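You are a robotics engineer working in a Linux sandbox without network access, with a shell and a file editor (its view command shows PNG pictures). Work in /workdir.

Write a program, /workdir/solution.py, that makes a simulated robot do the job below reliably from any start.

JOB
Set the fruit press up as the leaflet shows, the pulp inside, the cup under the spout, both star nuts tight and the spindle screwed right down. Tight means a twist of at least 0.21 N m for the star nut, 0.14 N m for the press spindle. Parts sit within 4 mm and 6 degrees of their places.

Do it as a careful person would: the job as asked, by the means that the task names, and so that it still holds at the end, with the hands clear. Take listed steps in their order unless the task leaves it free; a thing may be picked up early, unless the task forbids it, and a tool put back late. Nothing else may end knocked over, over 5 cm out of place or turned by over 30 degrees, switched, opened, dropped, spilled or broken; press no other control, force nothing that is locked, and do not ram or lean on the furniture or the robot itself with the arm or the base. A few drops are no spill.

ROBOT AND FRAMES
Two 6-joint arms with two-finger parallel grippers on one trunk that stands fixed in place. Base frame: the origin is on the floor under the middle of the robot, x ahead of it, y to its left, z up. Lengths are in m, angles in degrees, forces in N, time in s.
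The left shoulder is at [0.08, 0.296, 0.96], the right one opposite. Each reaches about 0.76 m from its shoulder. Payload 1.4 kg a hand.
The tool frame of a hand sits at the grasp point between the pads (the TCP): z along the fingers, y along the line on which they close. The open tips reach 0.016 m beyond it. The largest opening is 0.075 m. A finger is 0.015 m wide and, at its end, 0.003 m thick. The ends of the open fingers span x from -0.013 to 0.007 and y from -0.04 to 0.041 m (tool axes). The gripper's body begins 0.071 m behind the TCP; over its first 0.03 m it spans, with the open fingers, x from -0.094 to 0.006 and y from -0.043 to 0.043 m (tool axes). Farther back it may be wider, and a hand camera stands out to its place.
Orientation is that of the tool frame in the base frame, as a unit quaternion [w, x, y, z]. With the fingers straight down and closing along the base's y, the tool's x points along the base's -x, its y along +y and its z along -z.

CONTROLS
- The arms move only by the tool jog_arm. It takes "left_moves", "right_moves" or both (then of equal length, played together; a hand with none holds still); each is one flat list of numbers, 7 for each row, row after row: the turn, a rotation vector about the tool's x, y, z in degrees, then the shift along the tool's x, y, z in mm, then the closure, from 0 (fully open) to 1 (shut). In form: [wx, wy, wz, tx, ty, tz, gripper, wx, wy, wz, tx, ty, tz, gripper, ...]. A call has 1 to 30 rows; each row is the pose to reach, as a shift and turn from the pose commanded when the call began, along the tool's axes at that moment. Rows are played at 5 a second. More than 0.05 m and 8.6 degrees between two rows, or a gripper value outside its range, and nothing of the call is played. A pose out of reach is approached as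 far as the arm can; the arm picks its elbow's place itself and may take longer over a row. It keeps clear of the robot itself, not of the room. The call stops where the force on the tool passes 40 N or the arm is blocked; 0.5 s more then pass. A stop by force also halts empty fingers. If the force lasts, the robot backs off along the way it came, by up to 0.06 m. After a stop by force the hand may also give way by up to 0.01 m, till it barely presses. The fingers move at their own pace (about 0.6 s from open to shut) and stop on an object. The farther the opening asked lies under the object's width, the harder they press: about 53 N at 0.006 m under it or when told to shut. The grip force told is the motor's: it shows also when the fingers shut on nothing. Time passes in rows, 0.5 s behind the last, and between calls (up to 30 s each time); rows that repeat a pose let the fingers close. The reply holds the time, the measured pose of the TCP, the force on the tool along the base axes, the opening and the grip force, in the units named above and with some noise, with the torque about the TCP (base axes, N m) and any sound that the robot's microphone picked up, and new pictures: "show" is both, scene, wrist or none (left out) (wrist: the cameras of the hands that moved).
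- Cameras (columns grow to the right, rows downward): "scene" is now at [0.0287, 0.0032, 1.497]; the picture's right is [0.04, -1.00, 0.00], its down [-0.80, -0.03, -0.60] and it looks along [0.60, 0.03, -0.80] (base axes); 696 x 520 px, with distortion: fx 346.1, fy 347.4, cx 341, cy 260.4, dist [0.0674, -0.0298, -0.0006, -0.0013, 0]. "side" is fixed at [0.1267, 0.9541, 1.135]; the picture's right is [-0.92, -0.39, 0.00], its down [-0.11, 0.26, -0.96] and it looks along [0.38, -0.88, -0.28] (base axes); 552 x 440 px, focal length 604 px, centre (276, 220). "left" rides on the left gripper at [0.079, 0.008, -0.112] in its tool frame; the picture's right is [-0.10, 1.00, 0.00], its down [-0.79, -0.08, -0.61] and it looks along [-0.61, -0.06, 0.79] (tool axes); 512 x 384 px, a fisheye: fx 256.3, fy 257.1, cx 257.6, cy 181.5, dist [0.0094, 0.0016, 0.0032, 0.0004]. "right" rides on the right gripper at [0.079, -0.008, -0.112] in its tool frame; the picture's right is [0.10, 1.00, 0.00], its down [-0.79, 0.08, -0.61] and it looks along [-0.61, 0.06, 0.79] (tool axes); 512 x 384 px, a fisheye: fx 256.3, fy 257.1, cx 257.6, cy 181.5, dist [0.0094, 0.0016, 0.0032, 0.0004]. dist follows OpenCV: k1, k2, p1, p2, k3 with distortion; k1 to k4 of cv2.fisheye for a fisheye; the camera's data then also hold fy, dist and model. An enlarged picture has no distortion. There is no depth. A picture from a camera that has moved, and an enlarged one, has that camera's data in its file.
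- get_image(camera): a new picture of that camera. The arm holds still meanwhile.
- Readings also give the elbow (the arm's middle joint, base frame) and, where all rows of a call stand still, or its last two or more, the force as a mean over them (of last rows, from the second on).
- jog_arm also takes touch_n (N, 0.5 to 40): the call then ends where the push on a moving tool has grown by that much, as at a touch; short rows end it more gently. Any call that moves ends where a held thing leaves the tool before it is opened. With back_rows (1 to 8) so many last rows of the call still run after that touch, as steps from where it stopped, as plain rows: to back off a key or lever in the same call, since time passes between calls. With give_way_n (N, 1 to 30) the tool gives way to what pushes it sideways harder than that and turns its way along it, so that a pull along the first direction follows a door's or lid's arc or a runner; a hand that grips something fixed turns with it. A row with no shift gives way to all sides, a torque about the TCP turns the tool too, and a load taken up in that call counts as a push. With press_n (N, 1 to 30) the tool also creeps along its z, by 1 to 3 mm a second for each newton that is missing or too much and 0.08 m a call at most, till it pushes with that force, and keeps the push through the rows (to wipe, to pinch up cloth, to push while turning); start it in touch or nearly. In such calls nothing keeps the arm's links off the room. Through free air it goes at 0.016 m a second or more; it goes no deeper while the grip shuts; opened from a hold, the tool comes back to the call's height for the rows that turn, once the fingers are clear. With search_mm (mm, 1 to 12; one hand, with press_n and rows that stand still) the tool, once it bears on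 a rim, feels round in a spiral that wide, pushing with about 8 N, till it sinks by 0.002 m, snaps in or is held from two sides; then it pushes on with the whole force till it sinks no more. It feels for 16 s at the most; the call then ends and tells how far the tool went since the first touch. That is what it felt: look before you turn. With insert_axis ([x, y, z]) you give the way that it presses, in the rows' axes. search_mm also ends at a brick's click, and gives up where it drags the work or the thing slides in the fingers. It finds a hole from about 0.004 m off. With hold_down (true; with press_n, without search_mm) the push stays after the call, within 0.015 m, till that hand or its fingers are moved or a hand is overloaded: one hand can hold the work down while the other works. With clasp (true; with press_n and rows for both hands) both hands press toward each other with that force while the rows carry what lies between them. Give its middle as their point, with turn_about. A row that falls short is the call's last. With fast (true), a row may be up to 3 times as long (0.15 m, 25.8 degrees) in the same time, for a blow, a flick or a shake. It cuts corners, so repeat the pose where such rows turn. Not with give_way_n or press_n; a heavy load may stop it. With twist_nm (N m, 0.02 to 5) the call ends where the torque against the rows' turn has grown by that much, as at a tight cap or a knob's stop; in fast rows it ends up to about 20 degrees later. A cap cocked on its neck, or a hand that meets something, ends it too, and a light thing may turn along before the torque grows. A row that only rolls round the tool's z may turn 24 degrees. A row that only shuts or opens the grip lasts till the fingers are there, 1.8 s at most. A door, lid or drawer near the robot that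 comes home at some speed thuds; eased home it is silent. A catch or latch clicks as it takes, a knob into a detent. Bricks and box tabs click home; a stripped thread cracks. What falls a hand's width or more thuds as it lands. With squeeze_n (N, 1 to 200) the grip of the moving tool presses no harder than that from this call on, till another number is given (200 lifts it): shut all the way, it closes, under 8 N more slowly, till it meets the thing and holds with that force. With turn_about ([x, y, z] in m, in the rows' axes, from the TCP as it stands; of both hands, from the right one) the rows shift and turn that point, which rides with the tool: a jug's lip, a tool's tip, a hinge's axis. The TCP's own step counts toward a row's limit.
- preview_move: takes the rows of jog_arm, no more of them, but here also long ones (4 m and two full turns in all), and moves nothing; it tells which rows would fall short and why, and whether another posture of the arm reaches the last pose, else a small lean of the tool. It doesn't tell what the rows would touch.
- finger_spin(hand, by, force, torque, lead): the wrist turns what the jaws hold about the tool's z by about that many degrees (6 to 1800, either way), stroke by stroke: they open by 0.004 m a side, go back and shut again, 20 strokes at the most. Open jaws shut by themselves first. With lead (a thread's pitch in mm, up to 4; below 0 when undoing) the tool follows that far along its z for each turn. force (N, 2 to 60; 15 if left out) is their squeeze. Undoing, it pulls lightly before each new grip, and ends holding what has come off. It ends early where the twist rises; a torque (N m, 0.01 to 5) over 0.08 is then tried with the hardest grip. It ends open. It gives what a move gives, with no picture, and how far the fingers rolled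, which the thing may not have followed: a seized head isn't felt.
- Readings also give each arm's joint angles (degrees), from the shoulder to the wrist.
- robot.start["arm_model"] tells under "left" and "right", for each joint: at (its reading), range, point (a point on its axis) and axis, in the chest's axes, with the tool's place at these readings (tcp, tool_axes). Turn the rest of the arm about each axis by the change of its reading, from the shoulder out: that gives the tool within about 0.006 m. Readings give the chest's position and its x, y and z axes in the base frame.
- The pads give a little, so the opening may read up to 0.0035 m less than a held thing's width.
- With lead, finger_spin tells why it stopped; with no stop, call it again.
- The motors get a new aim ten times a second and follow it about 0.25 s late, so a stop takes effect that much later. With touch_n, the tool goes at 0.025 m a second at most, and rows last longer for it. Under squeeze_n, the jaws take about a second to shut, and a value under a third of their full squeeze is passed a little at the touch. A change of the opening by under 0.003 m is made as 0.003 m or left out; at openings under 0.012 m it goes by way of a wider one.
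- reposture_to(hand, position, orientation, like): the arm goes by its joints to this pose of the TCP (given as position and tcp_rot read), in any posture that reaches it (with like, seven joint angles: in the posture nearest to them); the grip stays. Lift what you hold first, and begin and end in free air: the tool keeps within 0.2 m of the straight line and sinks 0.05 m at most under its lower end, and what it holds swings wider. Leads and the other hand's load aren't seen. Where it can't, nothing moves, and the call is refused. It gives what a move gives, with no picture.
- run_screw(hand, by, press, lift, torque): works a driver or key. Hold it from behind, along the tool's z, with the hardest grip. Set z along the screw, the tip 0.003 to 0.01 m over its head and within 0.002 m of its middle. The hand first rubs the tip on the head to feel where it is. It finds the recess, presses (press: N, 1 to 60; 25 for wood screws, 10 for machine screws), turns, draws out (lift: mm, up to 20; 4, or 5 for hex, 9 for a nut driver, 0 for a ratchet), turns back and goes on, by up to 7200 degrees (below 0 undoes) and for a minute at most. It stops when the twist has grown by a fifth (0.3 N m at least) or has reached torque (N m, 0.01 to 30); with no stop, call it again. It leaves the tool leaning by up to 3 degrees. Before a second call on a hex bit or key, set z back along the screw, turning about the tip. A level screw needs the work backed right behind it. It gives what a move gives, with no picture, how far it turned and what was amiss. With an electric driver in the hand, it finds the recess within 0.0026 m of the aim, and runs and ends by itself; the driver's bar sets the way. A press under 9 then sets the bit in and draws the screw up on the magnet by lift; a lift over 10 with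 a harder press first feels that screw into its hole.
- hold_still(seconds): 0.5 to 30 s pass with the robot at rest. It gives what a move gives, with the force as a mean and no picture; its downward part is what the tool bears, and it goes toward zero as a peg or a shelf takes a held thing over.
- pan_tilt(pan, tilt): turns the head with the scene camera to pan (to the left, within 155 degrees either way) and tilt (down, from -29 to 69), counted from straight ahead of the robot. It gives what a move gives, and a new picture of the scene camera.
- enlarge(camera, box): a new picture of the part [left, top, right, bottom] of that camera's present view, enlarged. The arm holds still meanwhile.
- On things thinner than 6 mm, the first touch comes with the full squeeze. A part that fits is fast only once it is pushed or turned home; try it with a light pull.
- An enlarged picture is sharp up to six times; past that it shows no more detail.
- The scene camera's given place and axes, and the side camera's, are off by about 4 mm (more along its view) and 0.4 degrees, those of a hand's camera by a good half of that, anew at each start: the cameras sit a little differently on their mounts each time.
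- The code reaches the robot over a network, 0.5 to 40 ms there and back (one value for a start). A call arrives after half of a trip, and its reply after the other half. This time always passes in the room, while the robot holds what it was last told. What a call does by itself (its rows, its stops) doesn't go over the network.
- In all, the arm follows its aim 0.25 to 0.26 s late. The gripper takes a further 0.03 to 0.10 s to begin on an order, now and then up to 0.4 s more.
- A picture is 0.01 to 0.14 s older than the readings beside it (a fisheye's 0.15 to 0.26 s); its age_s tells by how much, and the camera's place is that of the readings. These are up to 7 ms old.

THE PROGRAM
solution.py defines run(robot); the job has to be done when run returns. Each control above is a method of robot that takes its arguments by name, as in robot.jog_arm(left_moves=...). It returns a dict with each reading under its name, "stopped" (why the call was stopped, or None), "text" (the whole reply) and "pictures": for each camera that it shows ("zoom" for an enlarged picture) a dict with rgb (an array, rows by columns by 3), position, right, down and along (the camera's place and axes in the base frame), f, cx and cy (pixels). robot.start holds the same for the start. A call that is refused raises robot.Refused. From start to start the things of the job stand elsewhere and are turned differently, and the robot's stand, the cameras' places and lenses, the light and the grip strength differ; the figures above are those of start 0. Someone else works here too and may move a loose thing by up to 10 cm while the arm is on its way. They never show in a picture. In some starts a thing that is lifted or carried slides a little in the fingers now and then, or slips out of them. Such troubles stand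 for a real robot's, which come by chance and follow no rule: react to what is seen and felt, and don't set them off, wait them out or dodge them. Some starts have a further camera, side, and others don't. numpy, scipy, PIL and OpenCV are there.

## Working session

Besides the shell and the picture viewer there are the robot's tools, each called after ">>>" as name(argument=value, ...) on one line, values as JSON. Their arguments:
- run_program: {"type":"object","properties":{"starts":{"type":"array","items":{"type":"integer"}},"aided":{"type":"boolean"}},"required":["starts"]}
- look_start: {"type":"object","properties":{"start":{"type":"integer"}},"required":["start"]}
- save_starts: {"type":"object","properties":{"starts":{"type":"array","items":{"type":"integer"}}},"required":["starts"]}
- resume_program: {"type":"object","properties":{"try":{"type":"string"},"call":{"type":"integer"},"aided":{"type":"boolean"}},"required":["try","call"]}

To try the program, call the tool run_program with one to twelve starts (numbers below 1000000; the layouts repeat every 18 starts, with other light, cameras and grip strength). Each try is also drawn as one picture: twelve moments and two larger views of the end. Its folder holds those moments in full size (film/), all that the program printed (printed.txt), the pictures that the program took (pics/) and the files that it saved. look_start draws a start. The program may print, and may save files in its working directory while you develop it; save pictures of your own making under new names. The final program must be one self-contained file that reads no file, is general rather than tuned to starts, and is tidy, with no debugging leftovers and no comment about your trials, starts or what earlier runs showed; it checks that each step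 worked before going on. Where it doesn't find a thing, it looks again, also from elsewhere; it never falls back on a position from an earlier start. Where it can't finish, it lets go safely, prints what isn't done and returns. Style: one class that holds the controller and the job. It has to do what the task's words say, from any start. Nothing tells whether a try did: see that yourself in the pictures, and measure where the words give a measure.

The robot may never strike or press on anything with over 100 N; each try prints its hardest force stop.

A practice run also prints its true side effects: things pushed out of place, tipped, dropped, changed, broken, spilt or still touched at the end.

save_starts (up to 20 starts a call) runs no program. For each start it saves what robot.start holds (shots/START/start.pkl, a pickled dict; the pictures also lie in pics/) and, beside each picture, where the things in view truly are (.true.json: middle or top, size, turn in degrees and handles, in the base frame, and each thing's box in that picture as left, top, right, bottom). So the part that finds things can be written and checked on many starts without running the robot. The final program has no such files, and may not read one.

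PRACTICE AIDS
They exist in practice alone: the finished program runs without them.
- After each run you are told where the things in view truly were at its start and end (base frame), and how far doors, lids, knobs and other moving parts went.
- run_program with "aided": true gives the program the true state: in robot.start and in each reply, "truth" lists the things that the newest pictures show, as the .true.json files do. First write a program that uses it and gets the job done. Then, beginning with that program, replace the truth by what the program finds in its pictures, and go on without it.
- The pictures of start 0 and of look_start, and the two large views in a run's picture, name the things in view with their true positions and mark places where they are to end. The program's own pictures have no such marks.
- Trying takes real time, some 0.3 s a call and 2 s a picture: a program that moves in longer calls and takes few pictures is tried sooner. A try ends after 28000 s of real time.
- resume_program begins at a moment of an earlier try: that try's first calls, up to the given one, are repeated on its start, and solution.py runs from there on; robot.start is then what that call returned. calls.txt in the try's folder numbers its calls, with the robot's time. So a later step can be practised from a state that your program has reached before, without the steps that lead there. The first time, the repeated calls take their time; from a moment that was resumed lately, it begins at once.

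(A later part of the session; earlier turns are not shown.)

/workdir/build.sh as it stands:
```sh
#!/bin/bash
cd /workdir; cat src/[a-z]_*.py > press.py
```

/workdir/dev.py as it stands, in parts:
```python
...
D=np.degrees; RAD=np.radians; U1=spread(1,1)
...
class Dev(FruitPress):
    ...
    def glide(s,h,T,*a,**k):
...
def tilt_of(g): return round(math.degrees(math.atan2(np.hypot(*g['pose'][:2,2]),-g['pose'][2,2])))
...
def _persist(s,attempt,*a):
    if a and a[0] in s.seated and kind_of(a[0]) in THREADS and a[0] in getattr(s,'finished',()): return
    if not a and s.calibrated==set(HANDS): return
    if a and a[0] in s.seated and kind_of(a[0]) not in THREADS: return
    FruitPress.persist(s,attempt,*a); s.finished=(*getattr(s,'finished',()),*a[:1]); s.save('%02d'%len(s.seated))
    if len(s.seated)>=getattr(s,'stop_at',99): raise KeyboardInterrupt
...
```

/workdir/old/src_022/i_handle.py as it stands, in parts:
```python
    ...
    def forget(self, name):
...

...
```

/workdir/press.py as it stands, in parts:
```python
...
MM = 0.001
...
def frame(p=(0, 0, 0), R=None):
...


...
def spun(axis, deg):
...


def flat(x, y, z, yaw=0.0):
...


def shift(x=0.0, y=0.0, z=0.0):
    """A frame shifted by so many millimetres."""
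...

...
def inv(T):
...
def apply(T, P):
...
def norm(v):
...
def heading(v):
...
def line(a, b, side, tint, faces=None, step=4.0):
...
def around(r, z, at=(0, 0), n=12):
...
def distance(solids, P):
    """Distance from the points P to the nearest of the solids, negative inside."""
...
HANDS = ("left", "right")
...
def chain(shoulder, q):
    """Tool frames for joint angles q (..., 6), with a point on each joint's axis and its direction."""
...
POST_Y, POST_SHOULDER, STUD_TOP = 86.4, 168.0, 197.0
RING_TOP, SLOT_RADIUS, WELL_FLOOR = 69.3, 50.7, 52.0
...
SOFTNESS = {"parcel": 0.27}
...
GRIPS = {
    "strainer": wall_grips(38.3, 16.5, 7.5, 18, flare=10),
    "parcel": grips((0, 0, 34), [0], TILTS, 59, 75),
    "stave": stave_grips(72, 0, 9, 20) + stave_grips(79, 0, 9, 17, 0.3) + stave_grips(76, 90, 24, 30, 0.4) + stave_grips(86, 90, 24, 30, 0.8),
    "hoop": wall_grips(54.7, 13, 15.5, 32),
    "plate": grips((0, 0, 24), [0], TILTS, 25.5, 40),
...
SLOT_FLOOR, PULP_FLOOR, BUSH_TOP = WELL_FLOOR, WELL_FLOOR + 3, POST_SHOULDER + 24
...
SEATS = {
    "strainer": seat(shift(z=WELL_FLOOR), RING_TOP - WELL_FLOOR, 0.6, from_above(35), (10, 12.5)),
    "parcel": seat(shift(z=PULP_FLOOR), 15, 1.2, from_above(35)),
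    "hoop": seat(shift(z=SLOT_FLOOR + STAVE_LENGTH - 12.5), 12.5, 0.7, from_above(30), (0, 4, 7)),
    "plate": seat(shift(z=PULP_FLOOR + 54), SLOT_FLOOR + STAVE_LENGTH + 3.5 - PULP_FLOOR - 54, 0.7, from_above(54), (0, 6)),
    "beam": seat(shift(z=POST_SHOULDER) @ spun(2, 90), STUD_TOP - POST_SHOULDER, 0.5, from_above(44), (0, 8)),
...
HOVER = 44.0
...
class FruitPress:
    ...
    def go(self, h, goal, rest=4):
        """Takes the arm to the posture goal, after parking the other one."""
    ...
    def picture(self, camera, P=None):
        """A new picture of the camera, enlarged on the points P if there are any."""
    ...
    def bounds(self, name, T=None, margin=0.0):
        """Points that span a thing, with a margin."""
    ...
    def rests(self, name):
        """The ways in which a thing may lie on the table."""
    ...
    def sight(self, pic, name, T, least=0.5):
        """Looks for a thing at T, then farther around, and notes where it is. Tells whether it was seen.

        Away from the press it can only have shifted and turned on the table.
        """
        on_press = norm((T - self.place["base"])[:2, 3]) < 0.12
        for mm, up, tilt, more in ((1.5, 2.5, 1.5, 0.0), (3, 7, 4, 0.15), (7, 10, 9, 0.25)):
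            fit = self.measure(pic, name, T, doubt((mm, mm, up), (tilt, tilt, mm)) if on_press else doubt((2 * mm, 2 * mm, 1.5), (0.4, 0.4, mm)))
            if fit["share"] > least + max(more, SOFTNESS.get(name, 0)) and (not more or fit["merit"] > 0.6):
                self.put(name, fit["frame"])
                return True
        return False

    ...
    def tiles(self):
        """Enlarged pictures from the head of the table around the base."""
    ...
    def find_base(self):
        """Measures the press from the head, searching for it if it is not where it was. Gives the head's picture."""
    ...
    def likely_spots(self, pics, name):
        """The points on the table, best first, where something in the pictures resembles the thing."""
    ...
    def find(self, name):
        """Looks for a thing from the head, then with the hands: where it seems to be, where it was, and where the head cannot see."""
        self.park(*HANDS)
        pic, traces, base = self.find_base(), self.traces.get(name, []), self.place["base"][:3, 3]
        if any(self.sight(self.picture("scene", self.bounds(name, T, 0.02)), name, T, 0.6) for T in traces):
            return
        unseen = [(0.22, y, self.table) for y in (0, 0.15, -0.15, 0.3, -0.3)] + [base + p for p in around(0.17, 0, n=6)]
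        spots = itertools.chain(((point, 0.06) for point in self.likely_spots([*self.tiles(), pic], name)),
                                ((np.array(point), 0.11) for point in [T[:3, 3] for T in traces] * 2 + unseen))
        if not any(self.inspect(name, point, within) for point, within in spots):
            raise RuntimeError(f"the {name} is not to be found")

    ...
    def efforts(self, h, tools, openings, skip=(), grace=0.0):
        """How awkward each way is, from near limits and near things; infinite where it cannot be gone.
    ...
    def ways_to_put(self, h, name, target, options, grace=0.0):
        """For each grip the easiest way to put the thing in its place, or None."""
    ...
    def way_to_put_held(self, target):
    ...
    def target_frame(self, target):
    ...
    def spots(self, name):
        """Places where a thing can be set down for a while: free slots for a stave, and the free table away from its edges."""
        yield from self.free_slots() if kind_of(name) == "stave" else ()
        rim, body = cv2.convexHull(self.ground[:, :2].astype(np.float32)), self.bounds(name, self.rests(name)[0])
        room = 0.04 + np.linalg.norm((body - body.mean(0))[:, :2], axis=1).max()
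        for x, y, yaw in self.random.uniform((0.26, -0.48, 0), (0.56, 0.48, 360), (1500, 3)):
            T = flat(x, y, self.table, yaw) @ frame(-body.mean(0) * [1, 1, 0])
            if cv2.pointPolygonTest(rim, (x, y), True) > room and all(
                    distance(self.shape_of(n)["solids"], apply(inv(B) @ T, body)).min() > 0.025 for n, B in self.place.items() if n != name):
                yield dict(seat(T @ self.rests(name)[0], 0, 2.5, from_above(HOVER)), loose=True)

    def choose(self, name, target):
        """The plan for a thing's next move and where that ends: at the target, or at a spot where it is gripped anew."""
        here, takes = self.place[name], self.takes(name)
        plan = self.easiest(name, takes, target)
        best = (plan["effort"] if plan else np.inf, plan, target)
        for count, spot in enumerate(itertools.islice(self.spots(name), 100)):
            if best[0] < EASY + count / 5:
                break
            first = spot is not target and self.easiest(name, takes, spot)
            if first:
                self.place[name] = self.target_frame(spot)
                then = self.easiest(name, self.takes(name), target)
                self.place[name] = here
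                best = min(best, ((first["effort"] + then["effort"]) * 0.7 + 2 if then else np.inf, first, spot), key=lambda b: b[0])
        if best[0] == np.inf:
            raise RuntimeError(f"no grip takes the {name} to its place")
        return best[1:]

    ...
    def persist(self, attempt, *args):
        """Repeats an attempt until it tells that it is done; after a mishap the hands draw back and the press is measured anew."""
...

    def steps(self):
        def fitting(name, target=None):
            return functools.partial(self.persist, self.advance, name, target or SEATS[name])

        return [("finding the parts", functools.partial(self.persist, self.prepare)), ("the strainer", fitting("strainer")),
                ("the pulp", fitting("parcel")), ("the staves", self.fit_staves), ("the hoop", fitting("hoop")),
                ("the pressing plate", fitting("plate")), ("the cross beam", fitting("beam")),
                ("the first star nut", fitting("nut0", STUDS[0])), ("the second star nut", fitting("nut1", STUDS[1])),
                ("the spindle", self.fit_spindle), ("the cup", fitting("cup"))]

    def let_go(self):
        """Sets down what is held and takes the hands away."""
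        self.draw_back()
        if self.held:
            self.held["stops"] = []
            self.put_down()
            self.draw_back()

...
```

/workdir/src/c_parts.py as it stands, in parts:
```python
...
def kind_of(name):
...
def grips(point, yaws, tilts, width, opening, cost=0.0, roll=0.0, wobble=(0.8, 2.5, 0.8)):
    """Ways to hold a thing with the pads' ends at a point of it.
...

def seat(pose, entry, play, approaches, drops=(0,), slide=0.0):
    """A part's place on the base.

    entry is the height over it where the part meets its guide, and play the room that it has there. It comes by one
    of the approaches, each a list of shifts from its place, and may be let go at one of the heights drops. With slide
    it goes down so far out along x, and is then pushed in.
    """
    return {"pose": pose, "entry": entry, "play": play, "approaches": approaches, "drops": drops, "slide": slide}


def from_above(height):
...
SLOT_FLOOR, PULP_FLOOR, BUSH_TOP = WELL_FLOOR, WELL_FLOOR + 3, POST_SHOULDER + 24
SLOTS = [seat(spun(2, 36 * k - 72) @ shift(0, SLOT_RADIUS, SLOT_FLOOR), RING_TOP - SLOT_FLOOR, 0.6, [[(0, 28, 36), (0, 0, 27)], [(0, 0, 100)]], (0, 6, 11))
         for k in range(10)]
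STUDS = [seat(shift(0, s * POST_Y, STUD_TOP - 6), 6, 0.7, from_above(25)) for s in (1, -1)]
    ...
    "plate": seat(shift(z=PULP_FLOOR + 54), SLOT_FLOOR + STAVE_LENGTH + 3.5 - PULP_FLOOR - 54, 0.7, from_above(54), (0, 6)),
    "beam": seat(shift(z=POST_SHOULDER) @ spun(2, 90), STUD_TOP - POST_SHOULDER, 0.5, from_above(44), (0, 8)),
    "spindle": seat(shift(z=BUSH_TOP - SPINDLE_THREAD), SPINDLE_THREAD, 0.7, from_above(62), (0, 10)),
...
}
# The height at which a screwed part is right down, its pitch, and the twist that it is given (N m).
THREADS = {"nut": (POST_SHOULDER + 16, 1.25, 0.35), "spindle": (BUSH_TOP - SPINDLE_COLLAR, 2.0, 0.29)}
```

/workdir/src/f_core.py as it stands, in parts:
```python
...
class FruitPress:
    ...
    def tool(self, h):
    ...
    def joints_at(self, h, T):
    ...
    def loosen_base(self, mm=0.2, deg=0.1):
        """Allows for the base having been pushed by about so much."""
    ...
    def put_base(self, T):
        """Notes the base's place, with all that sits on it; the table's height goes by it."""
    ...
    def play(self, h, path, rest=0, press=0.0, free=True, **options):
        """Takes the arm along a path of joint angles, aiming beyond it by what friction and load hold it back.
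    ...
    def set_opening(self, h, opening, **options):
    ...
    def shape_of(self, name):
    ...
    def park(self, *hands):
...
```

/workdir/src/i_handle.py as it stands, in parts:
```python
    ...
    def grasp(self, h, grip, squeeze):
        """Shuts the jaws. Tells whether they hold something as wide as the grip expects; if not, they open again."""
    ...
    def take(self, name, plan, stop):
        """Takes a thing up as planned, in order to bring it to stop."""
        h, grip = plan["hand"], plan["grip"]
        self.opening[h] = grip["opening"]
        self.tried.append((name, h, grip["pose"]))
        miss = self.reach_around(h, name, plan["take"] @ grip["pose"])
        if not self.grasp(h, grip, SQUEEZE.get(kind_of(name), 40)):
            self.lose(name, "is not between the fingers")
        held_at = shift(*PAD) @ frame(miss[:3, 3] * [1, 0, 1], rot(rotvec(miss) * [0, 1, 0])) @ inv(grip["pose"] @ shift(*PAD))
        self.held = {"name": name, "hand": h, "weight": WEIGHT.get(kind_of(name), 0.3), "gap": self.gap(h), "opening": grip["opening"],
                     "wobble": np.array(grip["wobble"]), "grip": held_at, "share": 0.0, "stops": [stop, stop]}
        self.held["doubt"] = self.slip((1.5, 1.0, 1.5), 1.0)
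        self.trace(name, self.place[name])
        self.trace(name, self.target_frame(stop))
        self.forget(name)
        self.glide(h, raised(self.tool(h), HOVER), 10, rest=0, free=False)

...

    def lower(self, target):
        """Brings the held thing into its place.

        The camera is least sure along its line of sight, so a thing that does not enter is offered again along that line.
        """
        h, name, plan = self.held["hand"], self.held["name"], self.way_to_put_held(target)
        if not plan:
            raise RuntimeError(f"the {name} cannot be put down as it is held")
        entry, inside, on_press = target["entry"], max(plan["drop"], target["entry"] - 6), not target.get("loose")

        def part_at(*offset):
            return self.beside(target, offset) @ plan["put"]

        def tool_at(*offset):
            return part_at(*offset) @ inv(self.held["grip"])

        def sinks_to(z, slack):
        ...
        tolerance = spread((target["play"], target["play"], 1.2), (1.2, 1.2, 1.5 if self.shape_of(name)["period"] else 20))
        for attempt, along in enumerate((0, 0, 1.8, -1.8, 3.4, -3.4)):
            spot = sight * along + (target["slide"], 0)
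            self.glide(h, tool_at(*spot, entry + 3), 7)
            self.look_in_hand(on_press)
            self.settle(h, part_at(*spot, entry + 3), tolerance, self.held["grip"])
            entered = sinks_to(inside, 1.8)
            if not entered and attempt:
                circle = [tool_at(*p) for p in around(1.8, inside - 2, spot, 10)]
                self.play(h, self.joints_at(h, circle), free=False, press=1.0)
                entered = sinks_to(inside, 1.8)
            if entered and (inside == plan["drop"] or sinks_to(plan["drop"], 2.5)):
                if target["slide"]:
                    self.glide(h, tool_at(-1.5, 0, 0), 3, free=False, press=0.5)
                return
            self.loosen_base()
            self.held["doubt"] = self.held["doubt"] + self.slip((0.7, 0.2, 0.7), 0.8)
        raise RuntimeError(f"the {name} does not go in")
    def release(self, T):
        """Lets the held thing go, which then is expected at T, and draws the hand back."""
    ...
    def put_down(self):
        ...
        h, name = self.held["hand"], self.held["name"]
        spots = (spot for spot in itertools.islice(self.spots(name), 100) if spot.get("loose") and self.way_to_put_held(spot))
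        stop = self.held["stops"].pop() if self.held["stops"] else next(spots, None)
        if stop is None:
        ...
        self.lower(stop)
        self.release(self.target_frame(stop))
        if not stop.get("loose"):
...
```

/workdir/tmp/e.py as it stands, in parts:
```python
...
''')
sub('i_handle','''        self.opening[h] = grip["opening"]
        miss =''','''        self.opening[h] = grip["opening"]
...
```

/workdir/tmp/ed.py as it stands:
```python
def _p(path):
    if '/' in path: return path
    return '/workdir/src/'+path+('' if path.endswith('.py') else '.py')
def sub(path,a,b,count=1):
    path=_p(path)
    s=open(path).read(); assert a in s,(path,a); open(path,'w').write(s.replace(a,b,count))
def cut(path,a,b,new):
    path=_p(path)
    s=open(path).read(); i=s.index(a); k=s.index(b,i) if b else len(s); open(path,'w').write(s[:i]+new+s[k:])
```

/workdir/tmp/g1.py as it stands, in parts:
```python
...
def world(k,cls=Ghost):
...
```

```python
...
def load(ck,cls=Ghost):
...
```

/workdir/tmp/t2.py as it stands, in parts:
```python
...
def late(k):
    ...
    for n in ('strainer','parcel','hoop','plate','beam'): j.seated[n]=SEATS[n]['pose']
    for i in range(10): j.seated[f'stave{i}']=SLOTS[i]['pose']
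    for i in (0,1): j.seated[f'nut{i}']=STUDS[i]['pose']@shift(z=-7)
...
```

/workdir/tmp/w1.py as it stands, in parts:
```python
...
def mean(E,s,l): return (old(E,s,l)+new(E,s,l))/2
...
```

```bash
cd /workdir && python - <<'E'
import sys; sys.path.insert(0,'tmp')
from ed import *
sub('i_handle','''"grip": held_at, "share": 0.0, "stops": [stop, stop]}''','''"grip": held_at, "share": 0.0,
                     "stops": itertools.chain([stop, stop], self.spots(name))}''')
cut('i_handle','    def lower(self, target):','        entry, inside, on_press','''    def lower(self, target, plan):
        """Brings the held thing into its place.

        The camera is least sure along its line of sight, so a thing that does not enter is offered again along that line.
        """
        h, name = self.held["hand"], self.held["name"]
''')
sub('i_handle','''                circle = [tool_at(*p) for p in around(1.8, inside - 2, spot, 10)]
''','''                circle = [part_at(*p) @ spun(2, target["rock"] * (-1) ** (k // 2)) @ inv(self.held["grip"])
                          for k, p in enumerate(around(1.8, inside - 2, spot, 12))]
''')
cut('i_handle','        spots = (spot for spot in itertools.islice(self.spots(name), 100) if spot.get("loose")','        self.release(self.target_frame(stop))','''        for stop in self.held["stops"]:
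            plan = self.way_to_put_held(stop)
            if plan:
                break
        else:
            raise RuntimeError(f"there is no room to put the {name} down")
        self.lower(stop, plan)
''')
sub('k_job','self.held["stops"] = []','self.held["stops"] = self.spots(self.held["name"])')
sub('h_plan','for count, spot in enumerate(itertools.islice(self.spots(name), 100)):','for count, spot in enumerate(self.spots(name)):')
cut('h_plan','        for x, y, yaw in self.random.uniform((0.26','    def choose(','''        frames = (flat(x, y, self.table, yaw) @ frame(-body.mean(0) * [1, 1, 0])
                  for x, y, yaw in self.random.uniform((0.26, -0.48, 0), (0.56, 0.48, 360), (1500, 3))
                  if cv2.pointPolygonTest(rim, (x, y), True) > room)
        free = (T for T in frames if all(distance(self.shape_of(n)["solids"], apply(inv(B) @ T, body)).min() > 0.025
                                         for n, B in self.place.items() if n != name))
        for T in itertools.islice(free, 100):
            yield dict(seat(T @ self.rests(name)[0], 0, 2.5, from_above(HOVER)), loose=True)

''')
sub('c_parts','def seat(pose, entry, play, approaches, drops=(0,), slide=0.0):','def seat(pose, entry, play, approaches, drops=(0,), slide=0.0, rock=0.0):')
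sub('c_parts','and is then pushed in.\n','and is then pushed in. While it feels for its guide it is turned to and fro by rock.\n')
sub('c_parts','"drops": drops, "slide": slide}','"drops": drops, "slide": slide, "rock": rock}')
sub('c_parts','''SLOTS = [seat(spun(2, 36 * k - 72) @ shift(0, SLOT_RADIUS, SLOT_FLOOR), RING_TOP - SLOT_FLOOR, 0.6, [[(0, 28, 36), (0, 0, 27)], [(0, 0, 100)]], (0, 6, 11))
         for k in range(10)]''','''SLOTS = [seat(spun(2, 36 * k - 72) @ shift(0, SLOT_RADIUS, SLOT_FLOOR), RING_TOP - SLOT_FLOOR, 0.6,
              [[(0, 28, 36), (0, 0, 27)], [(0, 0, 100)]], (0, 6, 11), rock=3.0) for k in range(10)]''')
sub('c_parts','from_above(44), (0, 8)),','from_above(44), (0, 8), rock=1.0),')
sub('g_see','''            if fit["share"] > least + max(more, SOFTNESS.get(name, 0)) and (not more or fit["merit"] > 0.6):
''','''            twin = any(kind_of(n) == kind_of(name) and norm((B - fit["frame"])[:3, 3]) < 0.014 for n, B in self.place.items() if n != name)
            if fit["share"] > least + max(more, SOFTNESS.get(name, 0)) and (not more or fit["merit"] > 0.6) and not twin:
''')
sub('g_see','''        if any(self.sight(self.picture("scene", self.bounds(name, T, 0.02)), name, T, 0.6) for T in traces):
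            return
''','''        likely = [T[:3, 3] for T in traces if self.sight(self.picture("scene", self.bounds(name, T, 0.02)), name, T, 0.6)]
        self.forget(name)
''')
sub('g_see','''        spots = itertools.chain(((point, 0.06) for point in self.likely_spots([*self.tiles(), pic], name)),
''','''        spots = itertools.chain(((point, 0.06) for point in itertools.chain(likely, self.likely_spots([*self.tiles(), pic], name))),
''')
sub('g_see','"""Looks for a thing from the head, then with the hands: where it seems to be, where it was, and where the head cannot see."""','"""Looks for a thing with the hands: where it seems to be from the head, where it was, and where the head cannot see."""')
E
./build.sh; sed -n '/def put_down/,$p' src/i_handle.py; tail -30 runs/023_start28/printed.txt | cut -c1-200 | head -12; python - <<'E'
import cv2,numpy as np,glob
F=sorted(glob.glob('/workdir/runs/023_start28/film/*'))
print(F)
ims=[cv2.imread(F[i]) for i in (1,2,3,11)]
cv2.imwrite('/workdir/tmp/m.png',np.vstack([np.hstack(ims[i:i+2]) for i in (0,2)]))
E
```

```text
    def put_down(self):
        """Brings the held thing to the stop that it was taken for; when that has failed twice, to a free spot."""
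        h, name = self.held["hand"], self.held["name"]
        for stop in self.held["stops"]:
            plan = self.way_to_put_held(stop)
            if plan:
                break
        else:
            raise RuntimeError(f"there is no room to put the {name} down")
        self.lower(stop, plan)
        self.release(self.target_frame(stop))
        if not stop.get("loose"):
            if not self.sits(h, name, stop):
                self.forget(name)
                raise RuntimeError(f"the {name} is not seen in its place")
            self.note_seated(name, stop)
Trying again: the strainer is not where it was.
Trying again: the strainer slipped out of the fingers.
Trying again: the strainer is not to be found.
Trying again: the strainer is not to be found.
Trying again: the strainer is not to be found.
Trying again: the strainer is not to be found.
Trying again: the strainer is not to be found.
Trying again: the strainer is not to be found.
Stopped: too many attempts have failed. Not done: the strainer, the pulp, the staves, the hoop, the pressing plate, the cross beam, the first star nut, the second star nut, the spindle, the cup.
['/workdir/runs/023_start28/film/00_0s.png', '/workdir/runs/023_start28/film/01_44s.png', '/workdir/runs/023_start28/film/02_91s.png', '/workdir/runs/023_start28/film/03_121s.png', '/workdir/runs/023_start28/film/04_166s.png', '/workdir/runs/023_start28/film/05_242s.png', '/workdir/runs/023_start28/film/06_333s.png', '/workdir/runs/023_start28/film/07_430s.png', '/workdir/runs/023_start28/film/08_533s.png', '/workdir/runs/023_start28/film/09_627s.png', '/workdir/runs/023_start28/film/10_663s.png', '/workdir/runs/023_start28/film/11_726s.png']
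```

View /workdir/tmp/m.png

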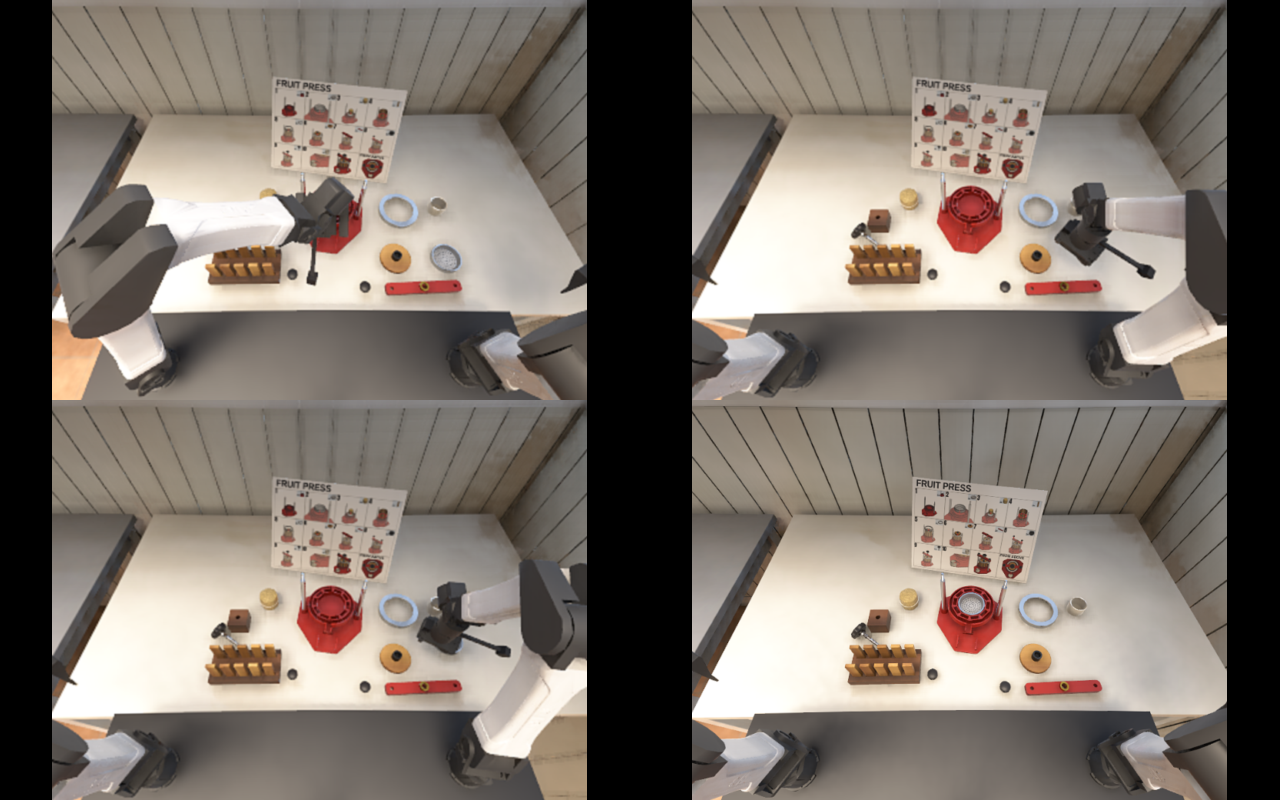

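```bash
cd /workdir && cat tmp/g1.py; (timeout 550 python tmp/g1.py 0 13 2>&1 | tail -40 | cut -c1-260)
```

```text
from ghost import *
from fake import Fake
from multiprocessing import Pool
FOUND=pickle.load(open('/workdir/tmp/found2.pkl','rb'))
def world(k,cls=Ghost):
    j=cls(Fake(k)); pl,j.shapes['leaflet'],j.ground,j.table=FOUND[k]; j.place=dict(pl); j.racked={f"stave{k}":k for k in range(10)}; j.calibrated=set(HANDS)
    j.q=dict(PARK); j.robot=Nothing(); j.last=dict(j.last); j.V=False; j.rows=0; j.trail=[]
    if 'nut1' not in j.place: j.place['nut1']=pickle.load(open('/workdir/tmp/found.pkl','rb'))[k][0]['nut1']
    return j
def brief(t): return f"{t[0][:3] if t[1][:4]!='slot' else ''}{t[1].replace('seat','').replace('slot','s')}:{t[2]['hand'][0]}{tilt_of(t[2]['grip'])}{'e' if t[2]['grip']['width']==24 else ''}/{t[2]['drop']}={t[2]['effort']:.1f}"
def one(k):
    j=world(k); t0=time.process_time(); out=[]; press.print=lambda *a: out.append(' '.join(a))
    j.run()
    return f"{k} cpu {time.process_time()-t0:.0f} rows {j.rows} "+' '.join(brief(t) for t in j.trail if t[2]['effort']>2.5 or t[1]=='spot' or t[0] in('cup','spindle'))+f' n={len(j.trail)} '+' '.join(out)
if __name__=='__main__':
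    for o in Pool(2).imap(one,[int(a) for a in sys.argv[1:]] or range(18)): print(o,flush=True)
0 cpu 124 rows 5886 s9:l54e/11=3.1 bea:l54e/0=2.8 spi:l84/0=1.7 n=18 Stopped: no grip takes the cup to its place. Not done: the cup.
13 cpu 77 rows 4729 spi:r36/0=1.0 cup:r18/0=1.3 n=19 The press is set up.
```

```bash
cd /workdir && cat tmp/ghost.py; python - <<'E'
import pickle,sys; sys.path.insert(0,'/workdir')
from press import *
F=pickle.load(open('/workdir/tmp/found2.pkl','rb'))
for k in range(18):
    B=F[k][0]['base']; print(k,np.round(B[:2,3]*1e3),round(heading(B[:3,0])),'cup at',np.round(apply(B,[.1005,0,0])[:2]*1e3))
E
sed -n 60,109p src/b_z_arm.py
```

```text
import sys; sys.path.insert(0,'/workdir')
from dev import *
import dev
press.print=print
class Nothing:
    n=0; Refused=KeyError
class Ghost(FruitPress):
    """perfect execution, no vision"""
    V=True
    def log(s,*a):
        if s.V: print(*a)
    def send(s,h,aims,path=(),**o):
        if len(path): s.q[h]=path[-1]-s.cal[ZERO[h]]+s.cal[LASH[h]]*s.lash_side[h]; s.cal[DRIFT[h]]=0; s.rows=getattr(s,'rows',0)+len(aims)
        s.last[h+'_finger_gap']=(s.opening[h] or s._w)*MM
        return not o.get('twist_nm')
    def learn_lag(s,*a): pass
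    def take(s,name,plan,stop): s._w=plan['grip']['width']; return super().take(name,plan,stop)
    def close(s,h,sq): s.opening[h]=0; s.last[h+'_finger_gap']=s._w*MM; return s._w
    def look_at(s,*a,**k): return True
    def look_in_hand(s,*a,**k): return True
    def barest_posture(s,h,goal): return FruitPress.barest_posture(s,h,goal)
    def sits(s,*a,**k): return True
    def sight_screw(s,*a,**k): return None
    def sweep(s,name):
        r=super().sweep(name); s._w=r[1]['width']; s._t=0; s.log('sweep',name,r[0],tilt_of(r[1]),r[2]); return r
    def twist(s,*a): s._t+=.15; return s._t
    def find(s,name): raise RuntimeError('missing '+name)
    def fit_spindle(s): s.persist(s.advance,'spindle',SEATS['spindle'])
    def prepare(s): return True
    def persist(s,attempt,*a):
        for k in range(4):
            if attempt(*a): return
        raise RuntimeError('loop')
    def choose(s,name,t):
        t0=time.process_time(); r=super().choose(name,t); s.trail=getattr(s,'trail',[])+[(name,dev.slotno(r[1]),r[0],time.process_time()-t0)]
        s.log(f"CHOOSE {name} -> {dev.slotno(r[1])} {say(r[0])} at {f1(s.place[name][:2,3]*1e3)}"); return r
def load(ck,cls=Ghost):
    d,n=pickle.load(open('/workdir/runs/'+ck,'rb')); j=cls.__new__(cls); j.__dict__.update(d); j.robot=Nothing(); j.shapes.update(SHAPES); j.last=dict(j.last)
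    j.__dict__.update({k:v for k,v in dict(traces={},last_drop=None,adrift=set()).items() if k not in d}); return j
def nearest(j,h,q,opening,carried=None):
    out={}; place=dict(j.place)
    for n in place: out[n]=j.clearance(h,q,opening,[m for m in place if m!=n],carried)[0]*1e3
    out['none']=j.clearance(h,q,opening,list(place),carried)[0]*1e3
    return {k:round(float(v),1) for k,v in sorted(out.items(),key=lambda x:x[1])[:3]}
0 [534.  51.] 0 cup at [634.  51.]
1 [463. -29.] 89 cup at [465.  72.]
2 [507. -56.] 180 cup at [407. -55.]
3 [462. -67.] -179 cup at [361. -69.]
4 [403. 108.] 178 cup at [303. 111.]
5 [ 447. -108.] 179 cup at [ 346. -107.]
6 [441. -52.] -178 cup at [341. -55.]
7 [ 506. -102.] -179 cup at [ 406. -104.]
8 [467.  15.] -179 cup at [367.  12.]
9 [477.  70.] 179 cup at [377.  72.]
10 [487. -55.] 172 cup at [388. -42.]
11 [ 454. -153.] -179 cup at [ 354. -154.]
12 [459.  42.] -178 cup at [359.  39.]
13 [ 411. -141.] 176 cup at [ 311. -133.]
14 [ 503. -101.] -180 cup at [ 402. -101.]
15 [635.   3.] 174 cup at [535.  13.]
16 [542. -88.] -179 cup at [442. -90.]
17 [465. -62.] 176 cup at [365. -55.]
    return frame(p) @ spun(2, yaw) @ spun(1, 180 - tilt)


def jacobian(shoulder, q, point):
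    """How a point that rides with the tool is nudged by each joint."""
    _, P, axes = chain(shoulder, q)
    return np.vstack([np.cross(axes, point - P).T, axes.T])


# ---------------------------------------------------------------- the gripper (tool frame, mm)

FULL_OPENING = 75.0
# Along a finger: z, the x of its two edges, its thickness.
FINGER = np.array([[16, -8, 4, 3], [8, -13, 6, 5], [0, -17, 6, 7.5], [-20, -30, 6, 15], [-40, -46, 6, 23], [-58, -70, 6, 27], [-71, -94, 6, 27]])


@functools.lru_cache(maxsize=None)
def hand_spheres(side, opening):
    """Spheres (x, y, z, radius) in metres that cover the hand; those away from the fingertips include a margin."""
    out = []
    for z in (16, 12, 8, 4, 0, -5, -10, -16, -23, -31, -40, -49, -58, -66):
        x0, x1, thickness = (np.interp(-z, -FINGER[:, 0], FINGER[:, k]) for k in (1, 2, 3))
        r = min(thickness / 2, 7.0)
        for x in np.linspace(x0 + r, x1 - r, math.ceil((x1 - x0) / (1.2 * r + 2))):
            out += [(x, s * (opening / 2 + y), z, r + max(0, -z - 30) / 12) for s in (1, -1) for y in {r, thickness - r}]
    out += [(x, y, -81, 16) for x in np.linspace(-83, -5, 6) for y in np.linspace(-32, 32, 5)]
    out += [(-44, 0, z, 36) for z in (-115, -140, -165)] + [(-80, 0, -112, 20)]
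    out += [(x, 8 * side, -122, 11) for x in range(0, 80, 12)] + [(86, 8 * side, -121, 19)]
    return np.array(out) * MM


def hand_solids(opening):
    """The fingers and the gripper's body, as they hide things from a camera."""
    solids = [prism(oblong(-94, 6, -70, 70), -190, -62)]
    for s, (near, far) in itertools.product((1, -1), ((0, 2), (2, 4), (4, 6))):
        (z0, x0, _, t0), (z1, x1, _, t1) = FINGER[near], FINGER[far]
        back, outer = unit([z1 - z0, 0, x0 - x1]), unit([0, s * (z0 - z1), t1 - t0])
        planes = [[0, 0, 1, z0], [0, 0, -1, -z1], [1, 0, 0, 6], [0, -s, 0, -opening / 2], [*back, back @ [x0, 0, z0]],
                  [*outer, outer @ [0, s * (opening / 2 + t0), z0]]]
        solids.append(("hull", np.array(planes) * [1, 1, 1, MM]))
    return solids


def arm_spheres(shoulder, Q, spheres):
    """For each posture in Q the centres of the hand's spheres, the wrist's and the forearm's, and their radii."""
    T, P, axes = chain(shoulder, Q)
    links = [P[:, 4] + 0.07 * axes[:, 4], P[:, 4] + 0.035 * axes[:, 4], (P[:, 3] + P[:, 4]) / 2]
    links += [P[:, 3] + t * (P[:, 2] - P[:, 3]) for t in (0, 0.2, 0.4)]
    centres = np.einsum("qij,nj->qni", T[:, :3, :3], spheres[:, :3]) + T[:, None, :3, 3]
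    return np.concatenate([centres, np.stack(links, 1)], 1), np.r_[spheres[:, 3], np.full(len(links), 0.05)]
```

View /workdir/start0/pics/000_scene.png

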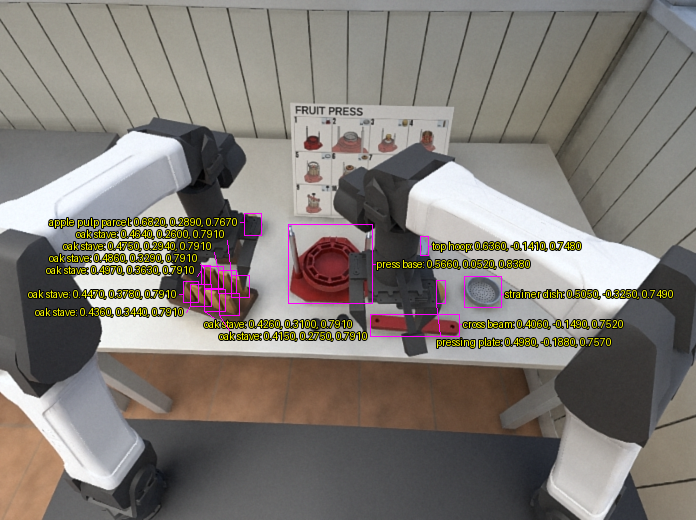

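```bash
cd /workdir && cat > tmp/g2.py <<'E'
from g1 import *
def built(k):
    j=world(k)
    for n in ('strainer','parcel','hoop','plate','beam','spindle'): j.seated[n]=SEATS[n]['pose']
    for i in range(10): j.seated[f'stave{i}']=SLOTS[i]['pose']
    for i in range(2): j.seated[f'nut{i}']=STUDS[i]['pose']
    j.racked={}; j.put_base(j.place['base']); return j
def two(a):
    j=built(0); s=np.sign(a); B=j.place['base']@shift(y=-65*s)@spun(2,a)@shift(y=65*s); j.put_base(B)
    out=[]
    for h in HANDS:
        w=[(p['effort']+g['cost'],g['width'],tilt_of(g)) for g,p in zip(GRIPS['cup'],j.ways_to_put(h,'cup',SEATS['cup'],GRIPS['cup'])) if p]
        out.append((h,[tuple(np.round(x,1).tolist()) for x in sorted(w)[:4]]))
    return a,np.round(B[:2,3]*1e3),out,np.round(j.place['cup'][:2,3]*1e3)
if __name__=='__main__':
    for r in Pool(2).imap(two,[15,22,28,35,45,60,-22,-28,-35,-45,-60]): print(*r)
E
cd tmp && timeout 400 python g2.py
```

```text
15 [517.  48.] [('left', [(6.0, 3.0, 60.0)]), ('right', [])] [ 695. -364.]
22 [510.  46.] [('left', [(1.4, 3.0, 48.0), (1.5, 3.0, 54.0), (1.6, 3.0, 60.0), (1.8, 3.0, 42.0)]), ('right', [])] [ 695. -364.]
28 [503.  43.] [('left', [(1.3, 3.0, 48.0), (1.3, 3.0, 42.0), (1.3, 3.0, 54.0), (1.4, 3.0, 60.0)]), ('right', [])] [ 695. -364.]
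35 [497.  39.] [('left', [(1.2, 3.0, 48.0), (1.2, 3.0, 42.0), (1.2, 3.0, 54.0), (1.3, 3.0, 36.0)]), ('right', [])] [ 695. -364.]
45 [488.  32.] [('left', [(1.1, 3.0, 36.0), (1.1, 3.0, 48.0), (1.1, 3.0, 42.0), (1.2, 3.0, 30.0)]), ('right', [])] [ 695. -364.]
60 [478.  18.] [('left', [(0.4, 52.0, 24.0), (0.5, 52.0, 18.0), (0.6, 52.0, 12.0), (0.8, 52.0, 48.0)]), ('right', [])] [ 695. -364.]
-22 [510.  55.] [('left', []), ('right', [(1.5, 3.0, 60.0), (1.5, 3.0, 54.0), (2.5, 3.0, 48.0)])] [ 695. -364.]
-28 [503.  58.] [('left', []), ('right', [(1.3, 3.0, 54.0), (1.4, 3.0, 48.0), (1.4, 3.0, 60.0), (1.9, 3.0, 42.0)])] [ 695. -364.]
-35 [497.  62.] [('left', []), ('right', [(1.2, 3.0, 54.0), (1.3, 3.0, 48.0), (1.3, 3.0, 42.0), (1.4, 3.0, 60.0)])] [ 695. -364.]
-45 [488.  70.] [('left', []), ('right', [(1.2, 3.0, 48.0), (1.2, 3.0, 54.0), (1.2, 3.0, 36.0), (1.2, 3.0, 42.0)])] [ 695. -364.]
-60 [478.  83.] [('left', [(1.8, 3.0, 48.0), (2.3, 3.0, 54.0), (2.4, 3.0, 36.0)]), ('right', [(0.6, 52.0, 48.0), (0.7, 52.0, 54.0), (0.8, 52.0, 42.0), (1.0, 3.0, 42.0)])] [ 695. -364.]
```

```bash
cd /workdir && python - <<'E'
import sys; sys.path.insert(0,'tmp')
from ed import *
sub('k_job','''    def steps(self):''','''    def present_spout(self):
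        """Tells whether a hand can set the cup under the spout. If none can, the press is drawn round a little by a post."""
        if any(way and way["effort"] < 2.5 for h in HANDS for way in self.ways_to_put(h, "cup", SEATS["cup"], GRIPS["cup"])):
            return True
        base = self.place["base"]
        h = min(HANDS, key=lambda h: norm(self.shoulder[h] - self.place.get("cup", base)[:3, 3]))
        side = np.sign(apply(inv(base), self.shoulder[h])[1])
        post, options = np.array([0, side * POST_Y, 85]), []
        bases = [base @ shift(y=-side * SWIVEL_PIVOT) @ spun(2, side * a) @ shift(y=side * SWIVEL_PIVOT) for a in np.linspace(0, SWIVEL, 24)]
        for grip in grips(post, range(0, 360, 10), range(54, 85, 6), 14, 34):
            tools = [frame(apply(B, post * MM) - apply(base, post * MM)) @ base @ grip["pose"] for B in bases]
            ends = np.array([[tools[k] @ shift(z=-40), tools[k]] for k in (0, -1)])
            effort = self.efforts(h, ends[:1], np.array([34])) + self.efforts(h, ends[1:], np.array([34]), ["base", *self.seated])
            options.append((effort[0] + abs((base @ grip["pose"])[:3, 2] @ base[:3, 0]), grip, tools))
        effort, grip, tools = min(options, key=lambda option: option[0])
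        if effort == np.inf:
            raise RuntimeError("neither the spout nor a post is within reach")
        self.opening[h] = grip["opening"]
        self.go(h, self.joints_at(h, tools[0] @ shift(z=-40)))
        self.glide(h, tools[0], 6)
        if self.grasp(h, grip, 15):
            self.play(h, self.joints_at(h, tools), 3, free=False)
            self.put_base(frame((self.tool(h) - tools[-1])[:3, 3] * [1, 1, 0]) @ bases[-1])
            self.loosen_base(6.0, 4.0)
            self.set_opening(h, grip["opening"])
        self.glide(h, self.tool(h) @ shift(z=-40), 6, free=False)
        self.park(h)
        self.find_base()
        return False

    def fit_cup(self):
        self.persist(self.present_spout)
        self.persist(self.advance, "cup", SEATS["cup"])

    def steps(self):''')
sub('k_job','("the cup", fitting("cup"))','("the cup", self.fit_cup)')
sub('c_parts','# The height at which a screwed part','''# Drawn by one post, the press turns about a point so far toward the other one; this is how far it is turned at a time.
SWIVEL_PIVOT, SWIVEL = 65.0, 28.0
# The height at which a screwed part''')
sub('/workdir/dev.py',"    if not a and s.calibrated==set(HANDS): return","    if attempt.__name__=='prepare' and s.calibrated==set(HANDS): return")
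E
./build.sh; cd tmp; cat > g3.py <<'E'
from g2 import *
j=built(0); j.V=True; j._w=14; j.find_base=lambda:None
t=time.process_time()
_g=j.grasp
def g(h,grip,sq): print(h,tilt_of(grip),heading((j.place['base']@grip['pose'])[:3,2]),D(j.q[h])); return _g(h,grip,sq)
j.grasp=g
print(j.present_spout(),time.process_time()-t,j.place['base'][:2,3],heading(j.place['base'][:3,0])); print(j.present_spout()); j.persist(j.advance,'cup',SEATS['cup'])
E
timeout 300 python g3.py; cd ..; grep -h "SITS parcel" runs/02[2-4]_*/log.txt | cut -c1-120
```

```text
right 72 90.00520970111678 [ 13.01  53.26  82.91   9.14  67.91 -53.29]
False 0.809317687 [0.5  0.06] -27.98055898731849
True
CHOOSE cup -> seat right tilt 42 w 3 drop 0 via (42, 0, 30) effort 3.0 at 695.4 -363.8
right 42 -27.971484076227377 [-6.8  65.7  56.29 16.32 -5.47  6.12]
[68 166s] SITS parcel True
[92 246s] SITS parcel True
[75 196s] SITS parcel True
[70 178s] SITS parcel True
[74 194s] SITS parcel True
[75 191s] SITS parcel True
[78 197s] SITS parcel True
[72 157s] SITS parcel True
[92 187s] SITS parcel True
[72 159s] SITS parcel True
[76 175s] SITS parcel True
[105 222s] SITS parcel True
[81 173s] SITS parcel True
[71 156s] SITS parcel True
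[73 164s] SITS parcel True
[85 184s] SITS parcel True
[70 160s] SITS parcel True
[69 164s] SITS parcel True
[82 182s] SITS parcel True 1.4 1.8 -1.7 targetTRUTH parcel 2.7 -3.5 -1.5 tilt 0 est 0.0 off 0.6 0.2 -0.6
[74 162s] SITS parcel True 0.0 2.2 0.6 targetTRUTH parcel 1.1 -3.1 -1.5 tilt 0 est 0.0 off -15.8 -3.9 5.4
[73 164s] SITS parcel True 0.1 1.2 0.7 targetTRUTH parcel 0.0 -0.9 -1.5 tilt 0 est 0.0 off -0.1 -1.8 -1.6
[98 230s] SITS parcel True -1.9 0.4 -1.9 targetTRUTH parcel 1.9 2.4 -1.5 tilt 0 est 0.0 off -0.5 -1.1 3.3
[73 169s] SITS parcel True -0.5 0.4 -0.9 targetTRUTH parcel 2.0 -0.1 -1.5 tilt 0 est 0.0 off -1.7 2.5 -1.0
[76 180s] SITS parcel True -0.3 1.0 -1.4 targetTRUTH parcel 1.3 -0.7 -1.5 tilt 0 est 0.0 off 3.2 3.3 -1.5
[79 182s] SITS parcel True -1.4 -0.9 -2.0 targetTRUTH parcel 2.8 -0.6 -1.5 tilt 0 est 0.0 off -3.6 -0.7 -2.0
[77 176s] SITS parcel True 0.0 0.7 0.6 targetTRUTH parcel 1.1 -1.3 -1.5 tilt 0 est 0.0 off -0.2 6.2 0.1
[89 191s] SITS parcel True -0.5 -1.0 0.1 targetTRUTH parcel 0.5 2.0 -1.5 tilt 0 est 0.0 off -6.0 -2.4 -1.0
[71 167s] SITS parcel True -0.3 -0.6 -0.2 targetTRUTH parcel 1.0 0.4 -1.5 tilt 0 est 0.0 off -2.1 1.4 -1.1
[80 182s] SITS parcel True 0.4 1.1 1.1 targetTRUTH parcel -1.9 -1.2 -1.5 tilt 0 est 0.0 off 11.6 4.0 -4.3
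```

```bash
cd /workdir && for r in 23 25 28 27 33; do echo == $r; awk '/CHOOSE parcel/{p=1} p{print} /SITS parcel/{exit}' runs/024_start$r/log.txt | grep -E "held|looked|glide|SITS|close" | tail -9 | sed -E 's/ off .*//; s/ F .*//' | cut -c1-120; done; W=1.5 timeout 100 python tmp/crop.py 330 4 1 $(for r in 23 25 27 33; do for k in 1 3; do n=$(ls runs/024_start$r/fit | grep parcel | tail -$k | head -1 | cut -c1-4); echo 024_start$r:$n:parcel; done; done)
```

```text
== 23
[63 153s]   glide -1.0 -0.5 -30.5 err 1.5 -0.9 2.2 -0.1 -0.3 -0.1
[66 158s]   close 1 gap 59.8 6.2
[69 162s]   held 1.1 0.6 1.6 0.8 2.1 0.8 TRUTH parcel -2.8 -0.2 -1.0 tilt 1 est 0.7
[71 166s]   held 1.0 0.6 1.5 0.8 1.9 0.8 TRUTH parcel -0.4 0.6 -0.1 tilt 2 est 0.7
[72 168s]   glide 6.5 3.5 -11.5 err 2.6 1.0 0.4 0.2 0.1 0.1
[73 168s]   held 1.0 0.5 1.4 0.7 1.8 0.8 TRUTH parcel -0.5 -1.1 -1.2 tilt 1 est 0.1
[78 177s]   glide -0.3 -0.1 -9.6 err -1.5 2.9 -3.5 0.4 0.4 0.0
[79 179s]   glide 1.2 -2.6 -5.5 err -0.5 2.0 0.9 0.1 0.2 -0.0
[82 182s] SITS parcel True 1.4 1.8 -1.7 targetTRUTH parcel 2.7 -3.5 -1.5 tilt 0 est 0.0
== 25
[60 139s]   glide -1.5 -0.5 -29.8 err -5.2 0.7 -5.0 -0.0 1.1 -0.1
[62 142s]   close 1 gap 58.9 10.0
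[65 148s]   held 1.2 0.7 1.6 0.8 2.0 0.8 TRUTH parcel 2.1 2.8 2.9 tilt 2 est 1.7
[67 153s]   held 1.1 0.6 1.5 0.8 1.8 0.8 TRUTH parcel 4.2 1.3 -1.9 tilt 1 est 1.1
[68 155s]   glide 2.6 4.7 -12.8 err 0.4 1.5 -0.1 -0.0 0.4 -0.2
[69 155s]   held 1.0 0.5 1.4 0.8 1.7 0.7 TRUTH parcel 3.2 1.1 -1.8 tilt 2 est 1.0
[70 157s]   glide -0.4 -1.1 -8.8 err -1.2 2.3 -3.6 0.4 0.6 0.1
[71 158s]   glide 0.8 -2.0 -5.5 err 0.2 1.5 0.2 0.1 0.1 0.0
[74 162s] SITS parcel True 0.0 2.2 0.6 targetTRUTH parcel 1.1 -3.1 -1.5 tilt 0 est 0.0
== 28
[163 345s]   close 2 gap 0.0 0.1
[173 362s]   looked TRUTH parcel -29.3 -5.4 27.2 tilt 0 est 17.9
[174 364s]   glide -4.7 13.1 -15.0 err -0.4 -0.3 -1.7 -0.2 -0.1 -0.0
[175 367s]   glide 0.4 0.3 -32.3 err -0.6 1.6 -0.5 0.2 0.3 0.3
[177 374s]   close 1 gap 0.0 40.2
[187 390s]   looked TRUTH parcel -32.0 -6.9 27.1 tilt 0 est 22.0
[188 392s]   glide -5.0 10.4 -9.5 err 0.4 0.5 0.0 0.2 -0.1 -0.0
[189 395s]   glide -0.4 -0.5 -34.0 err 0.9 0.4 1.7 -0.1 -0.2 0.2
[192 404s]   close 1 gap 0.0 40.5
== 27
[84 207s]   glide -1.1 0.4 -28.8 err -0.7 0.8 -0.4 0.4 -0.1 0.2
[85 210s]   close 1 gap 59.3 6.6
[88 214s]   held 1.1 0.6 1.5 0.8 2.1 0.8 TRUTH parcel 1.3 -1.5 -2.2 tilt 0 est 1.1
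[90 218s]   held 1.1 0.6 1.4 0.8 2.0 0.8 TRUTH parcel 0.7 -0.6 -2.4 tilt 2 est 0.1
[91 221s]   glide -3.7 -3.6 -18.1 err 2.5 1.4 2.9 -0.1 -0.2 0.3
[92 221s]   held 1.0 0.5 1.4 0.7 1.9 0.8 TRUTH parcel 0.7 -0.8 -1.9 tilt 1 est 0.3
[94 224s]   glide -0.4 0.1 -8.5 err -2.9 0.4 -1.6 0.4 0.1 0.2
[95 226s]   glide 2.8 -0.0 -7.4 err -2.2 0.8 0.2 0.0 -0.1 0.2
[98 230s] SITS parcel True -1.9 0.4 -1.9 targetTRUTH parcel 1.9 2.4 -1.5 tilt 0 est 0.0
== 33
[72 164s]   glide 0.1 1.9 -28.5 err -2.2 1.0 -1.3 -0.1 0.5 0.1
[74 168s]   close 1 gap 59.1 6.5
[77 172s]   held 1.2 0.6 1.5 0.8 2.0 0.8 TRUTH parcel -3.1 2.7 0.0 tilt 1 est 0.2
[80 180s]   held 1.1 0.5 1.5 0.8 1.8 0.8 TRUTH parcel 0.0 0.9 -1.2 tilt 1 est 0.5
[81 182s]   glide -0.4 -0.0 -16.4 err 0.6 1.7 1.2 0.1 0.1 0.1
[84 184s]   held 1.0 0.5 1.4 0.8 1.6 0.7 TRUTH parcel 0.5 0.8 -0.4 tilt 1 est 0.4
[85 186s]   glide -0.9 -0.8 -10.2 err -3.7 -0.2 -2.9 0.3 0.6 -0.3
[86 188s]   glide 3.3 0.3 -6.2 err -1.4 -1.5 1.2 0.0 0.1 -0.2
[89 191s] SITS parcel True -0.5 -1.0 0.1 targetTRUTH parcel 0.5 2.0 -1.5 tilt 0 est 0.0
```

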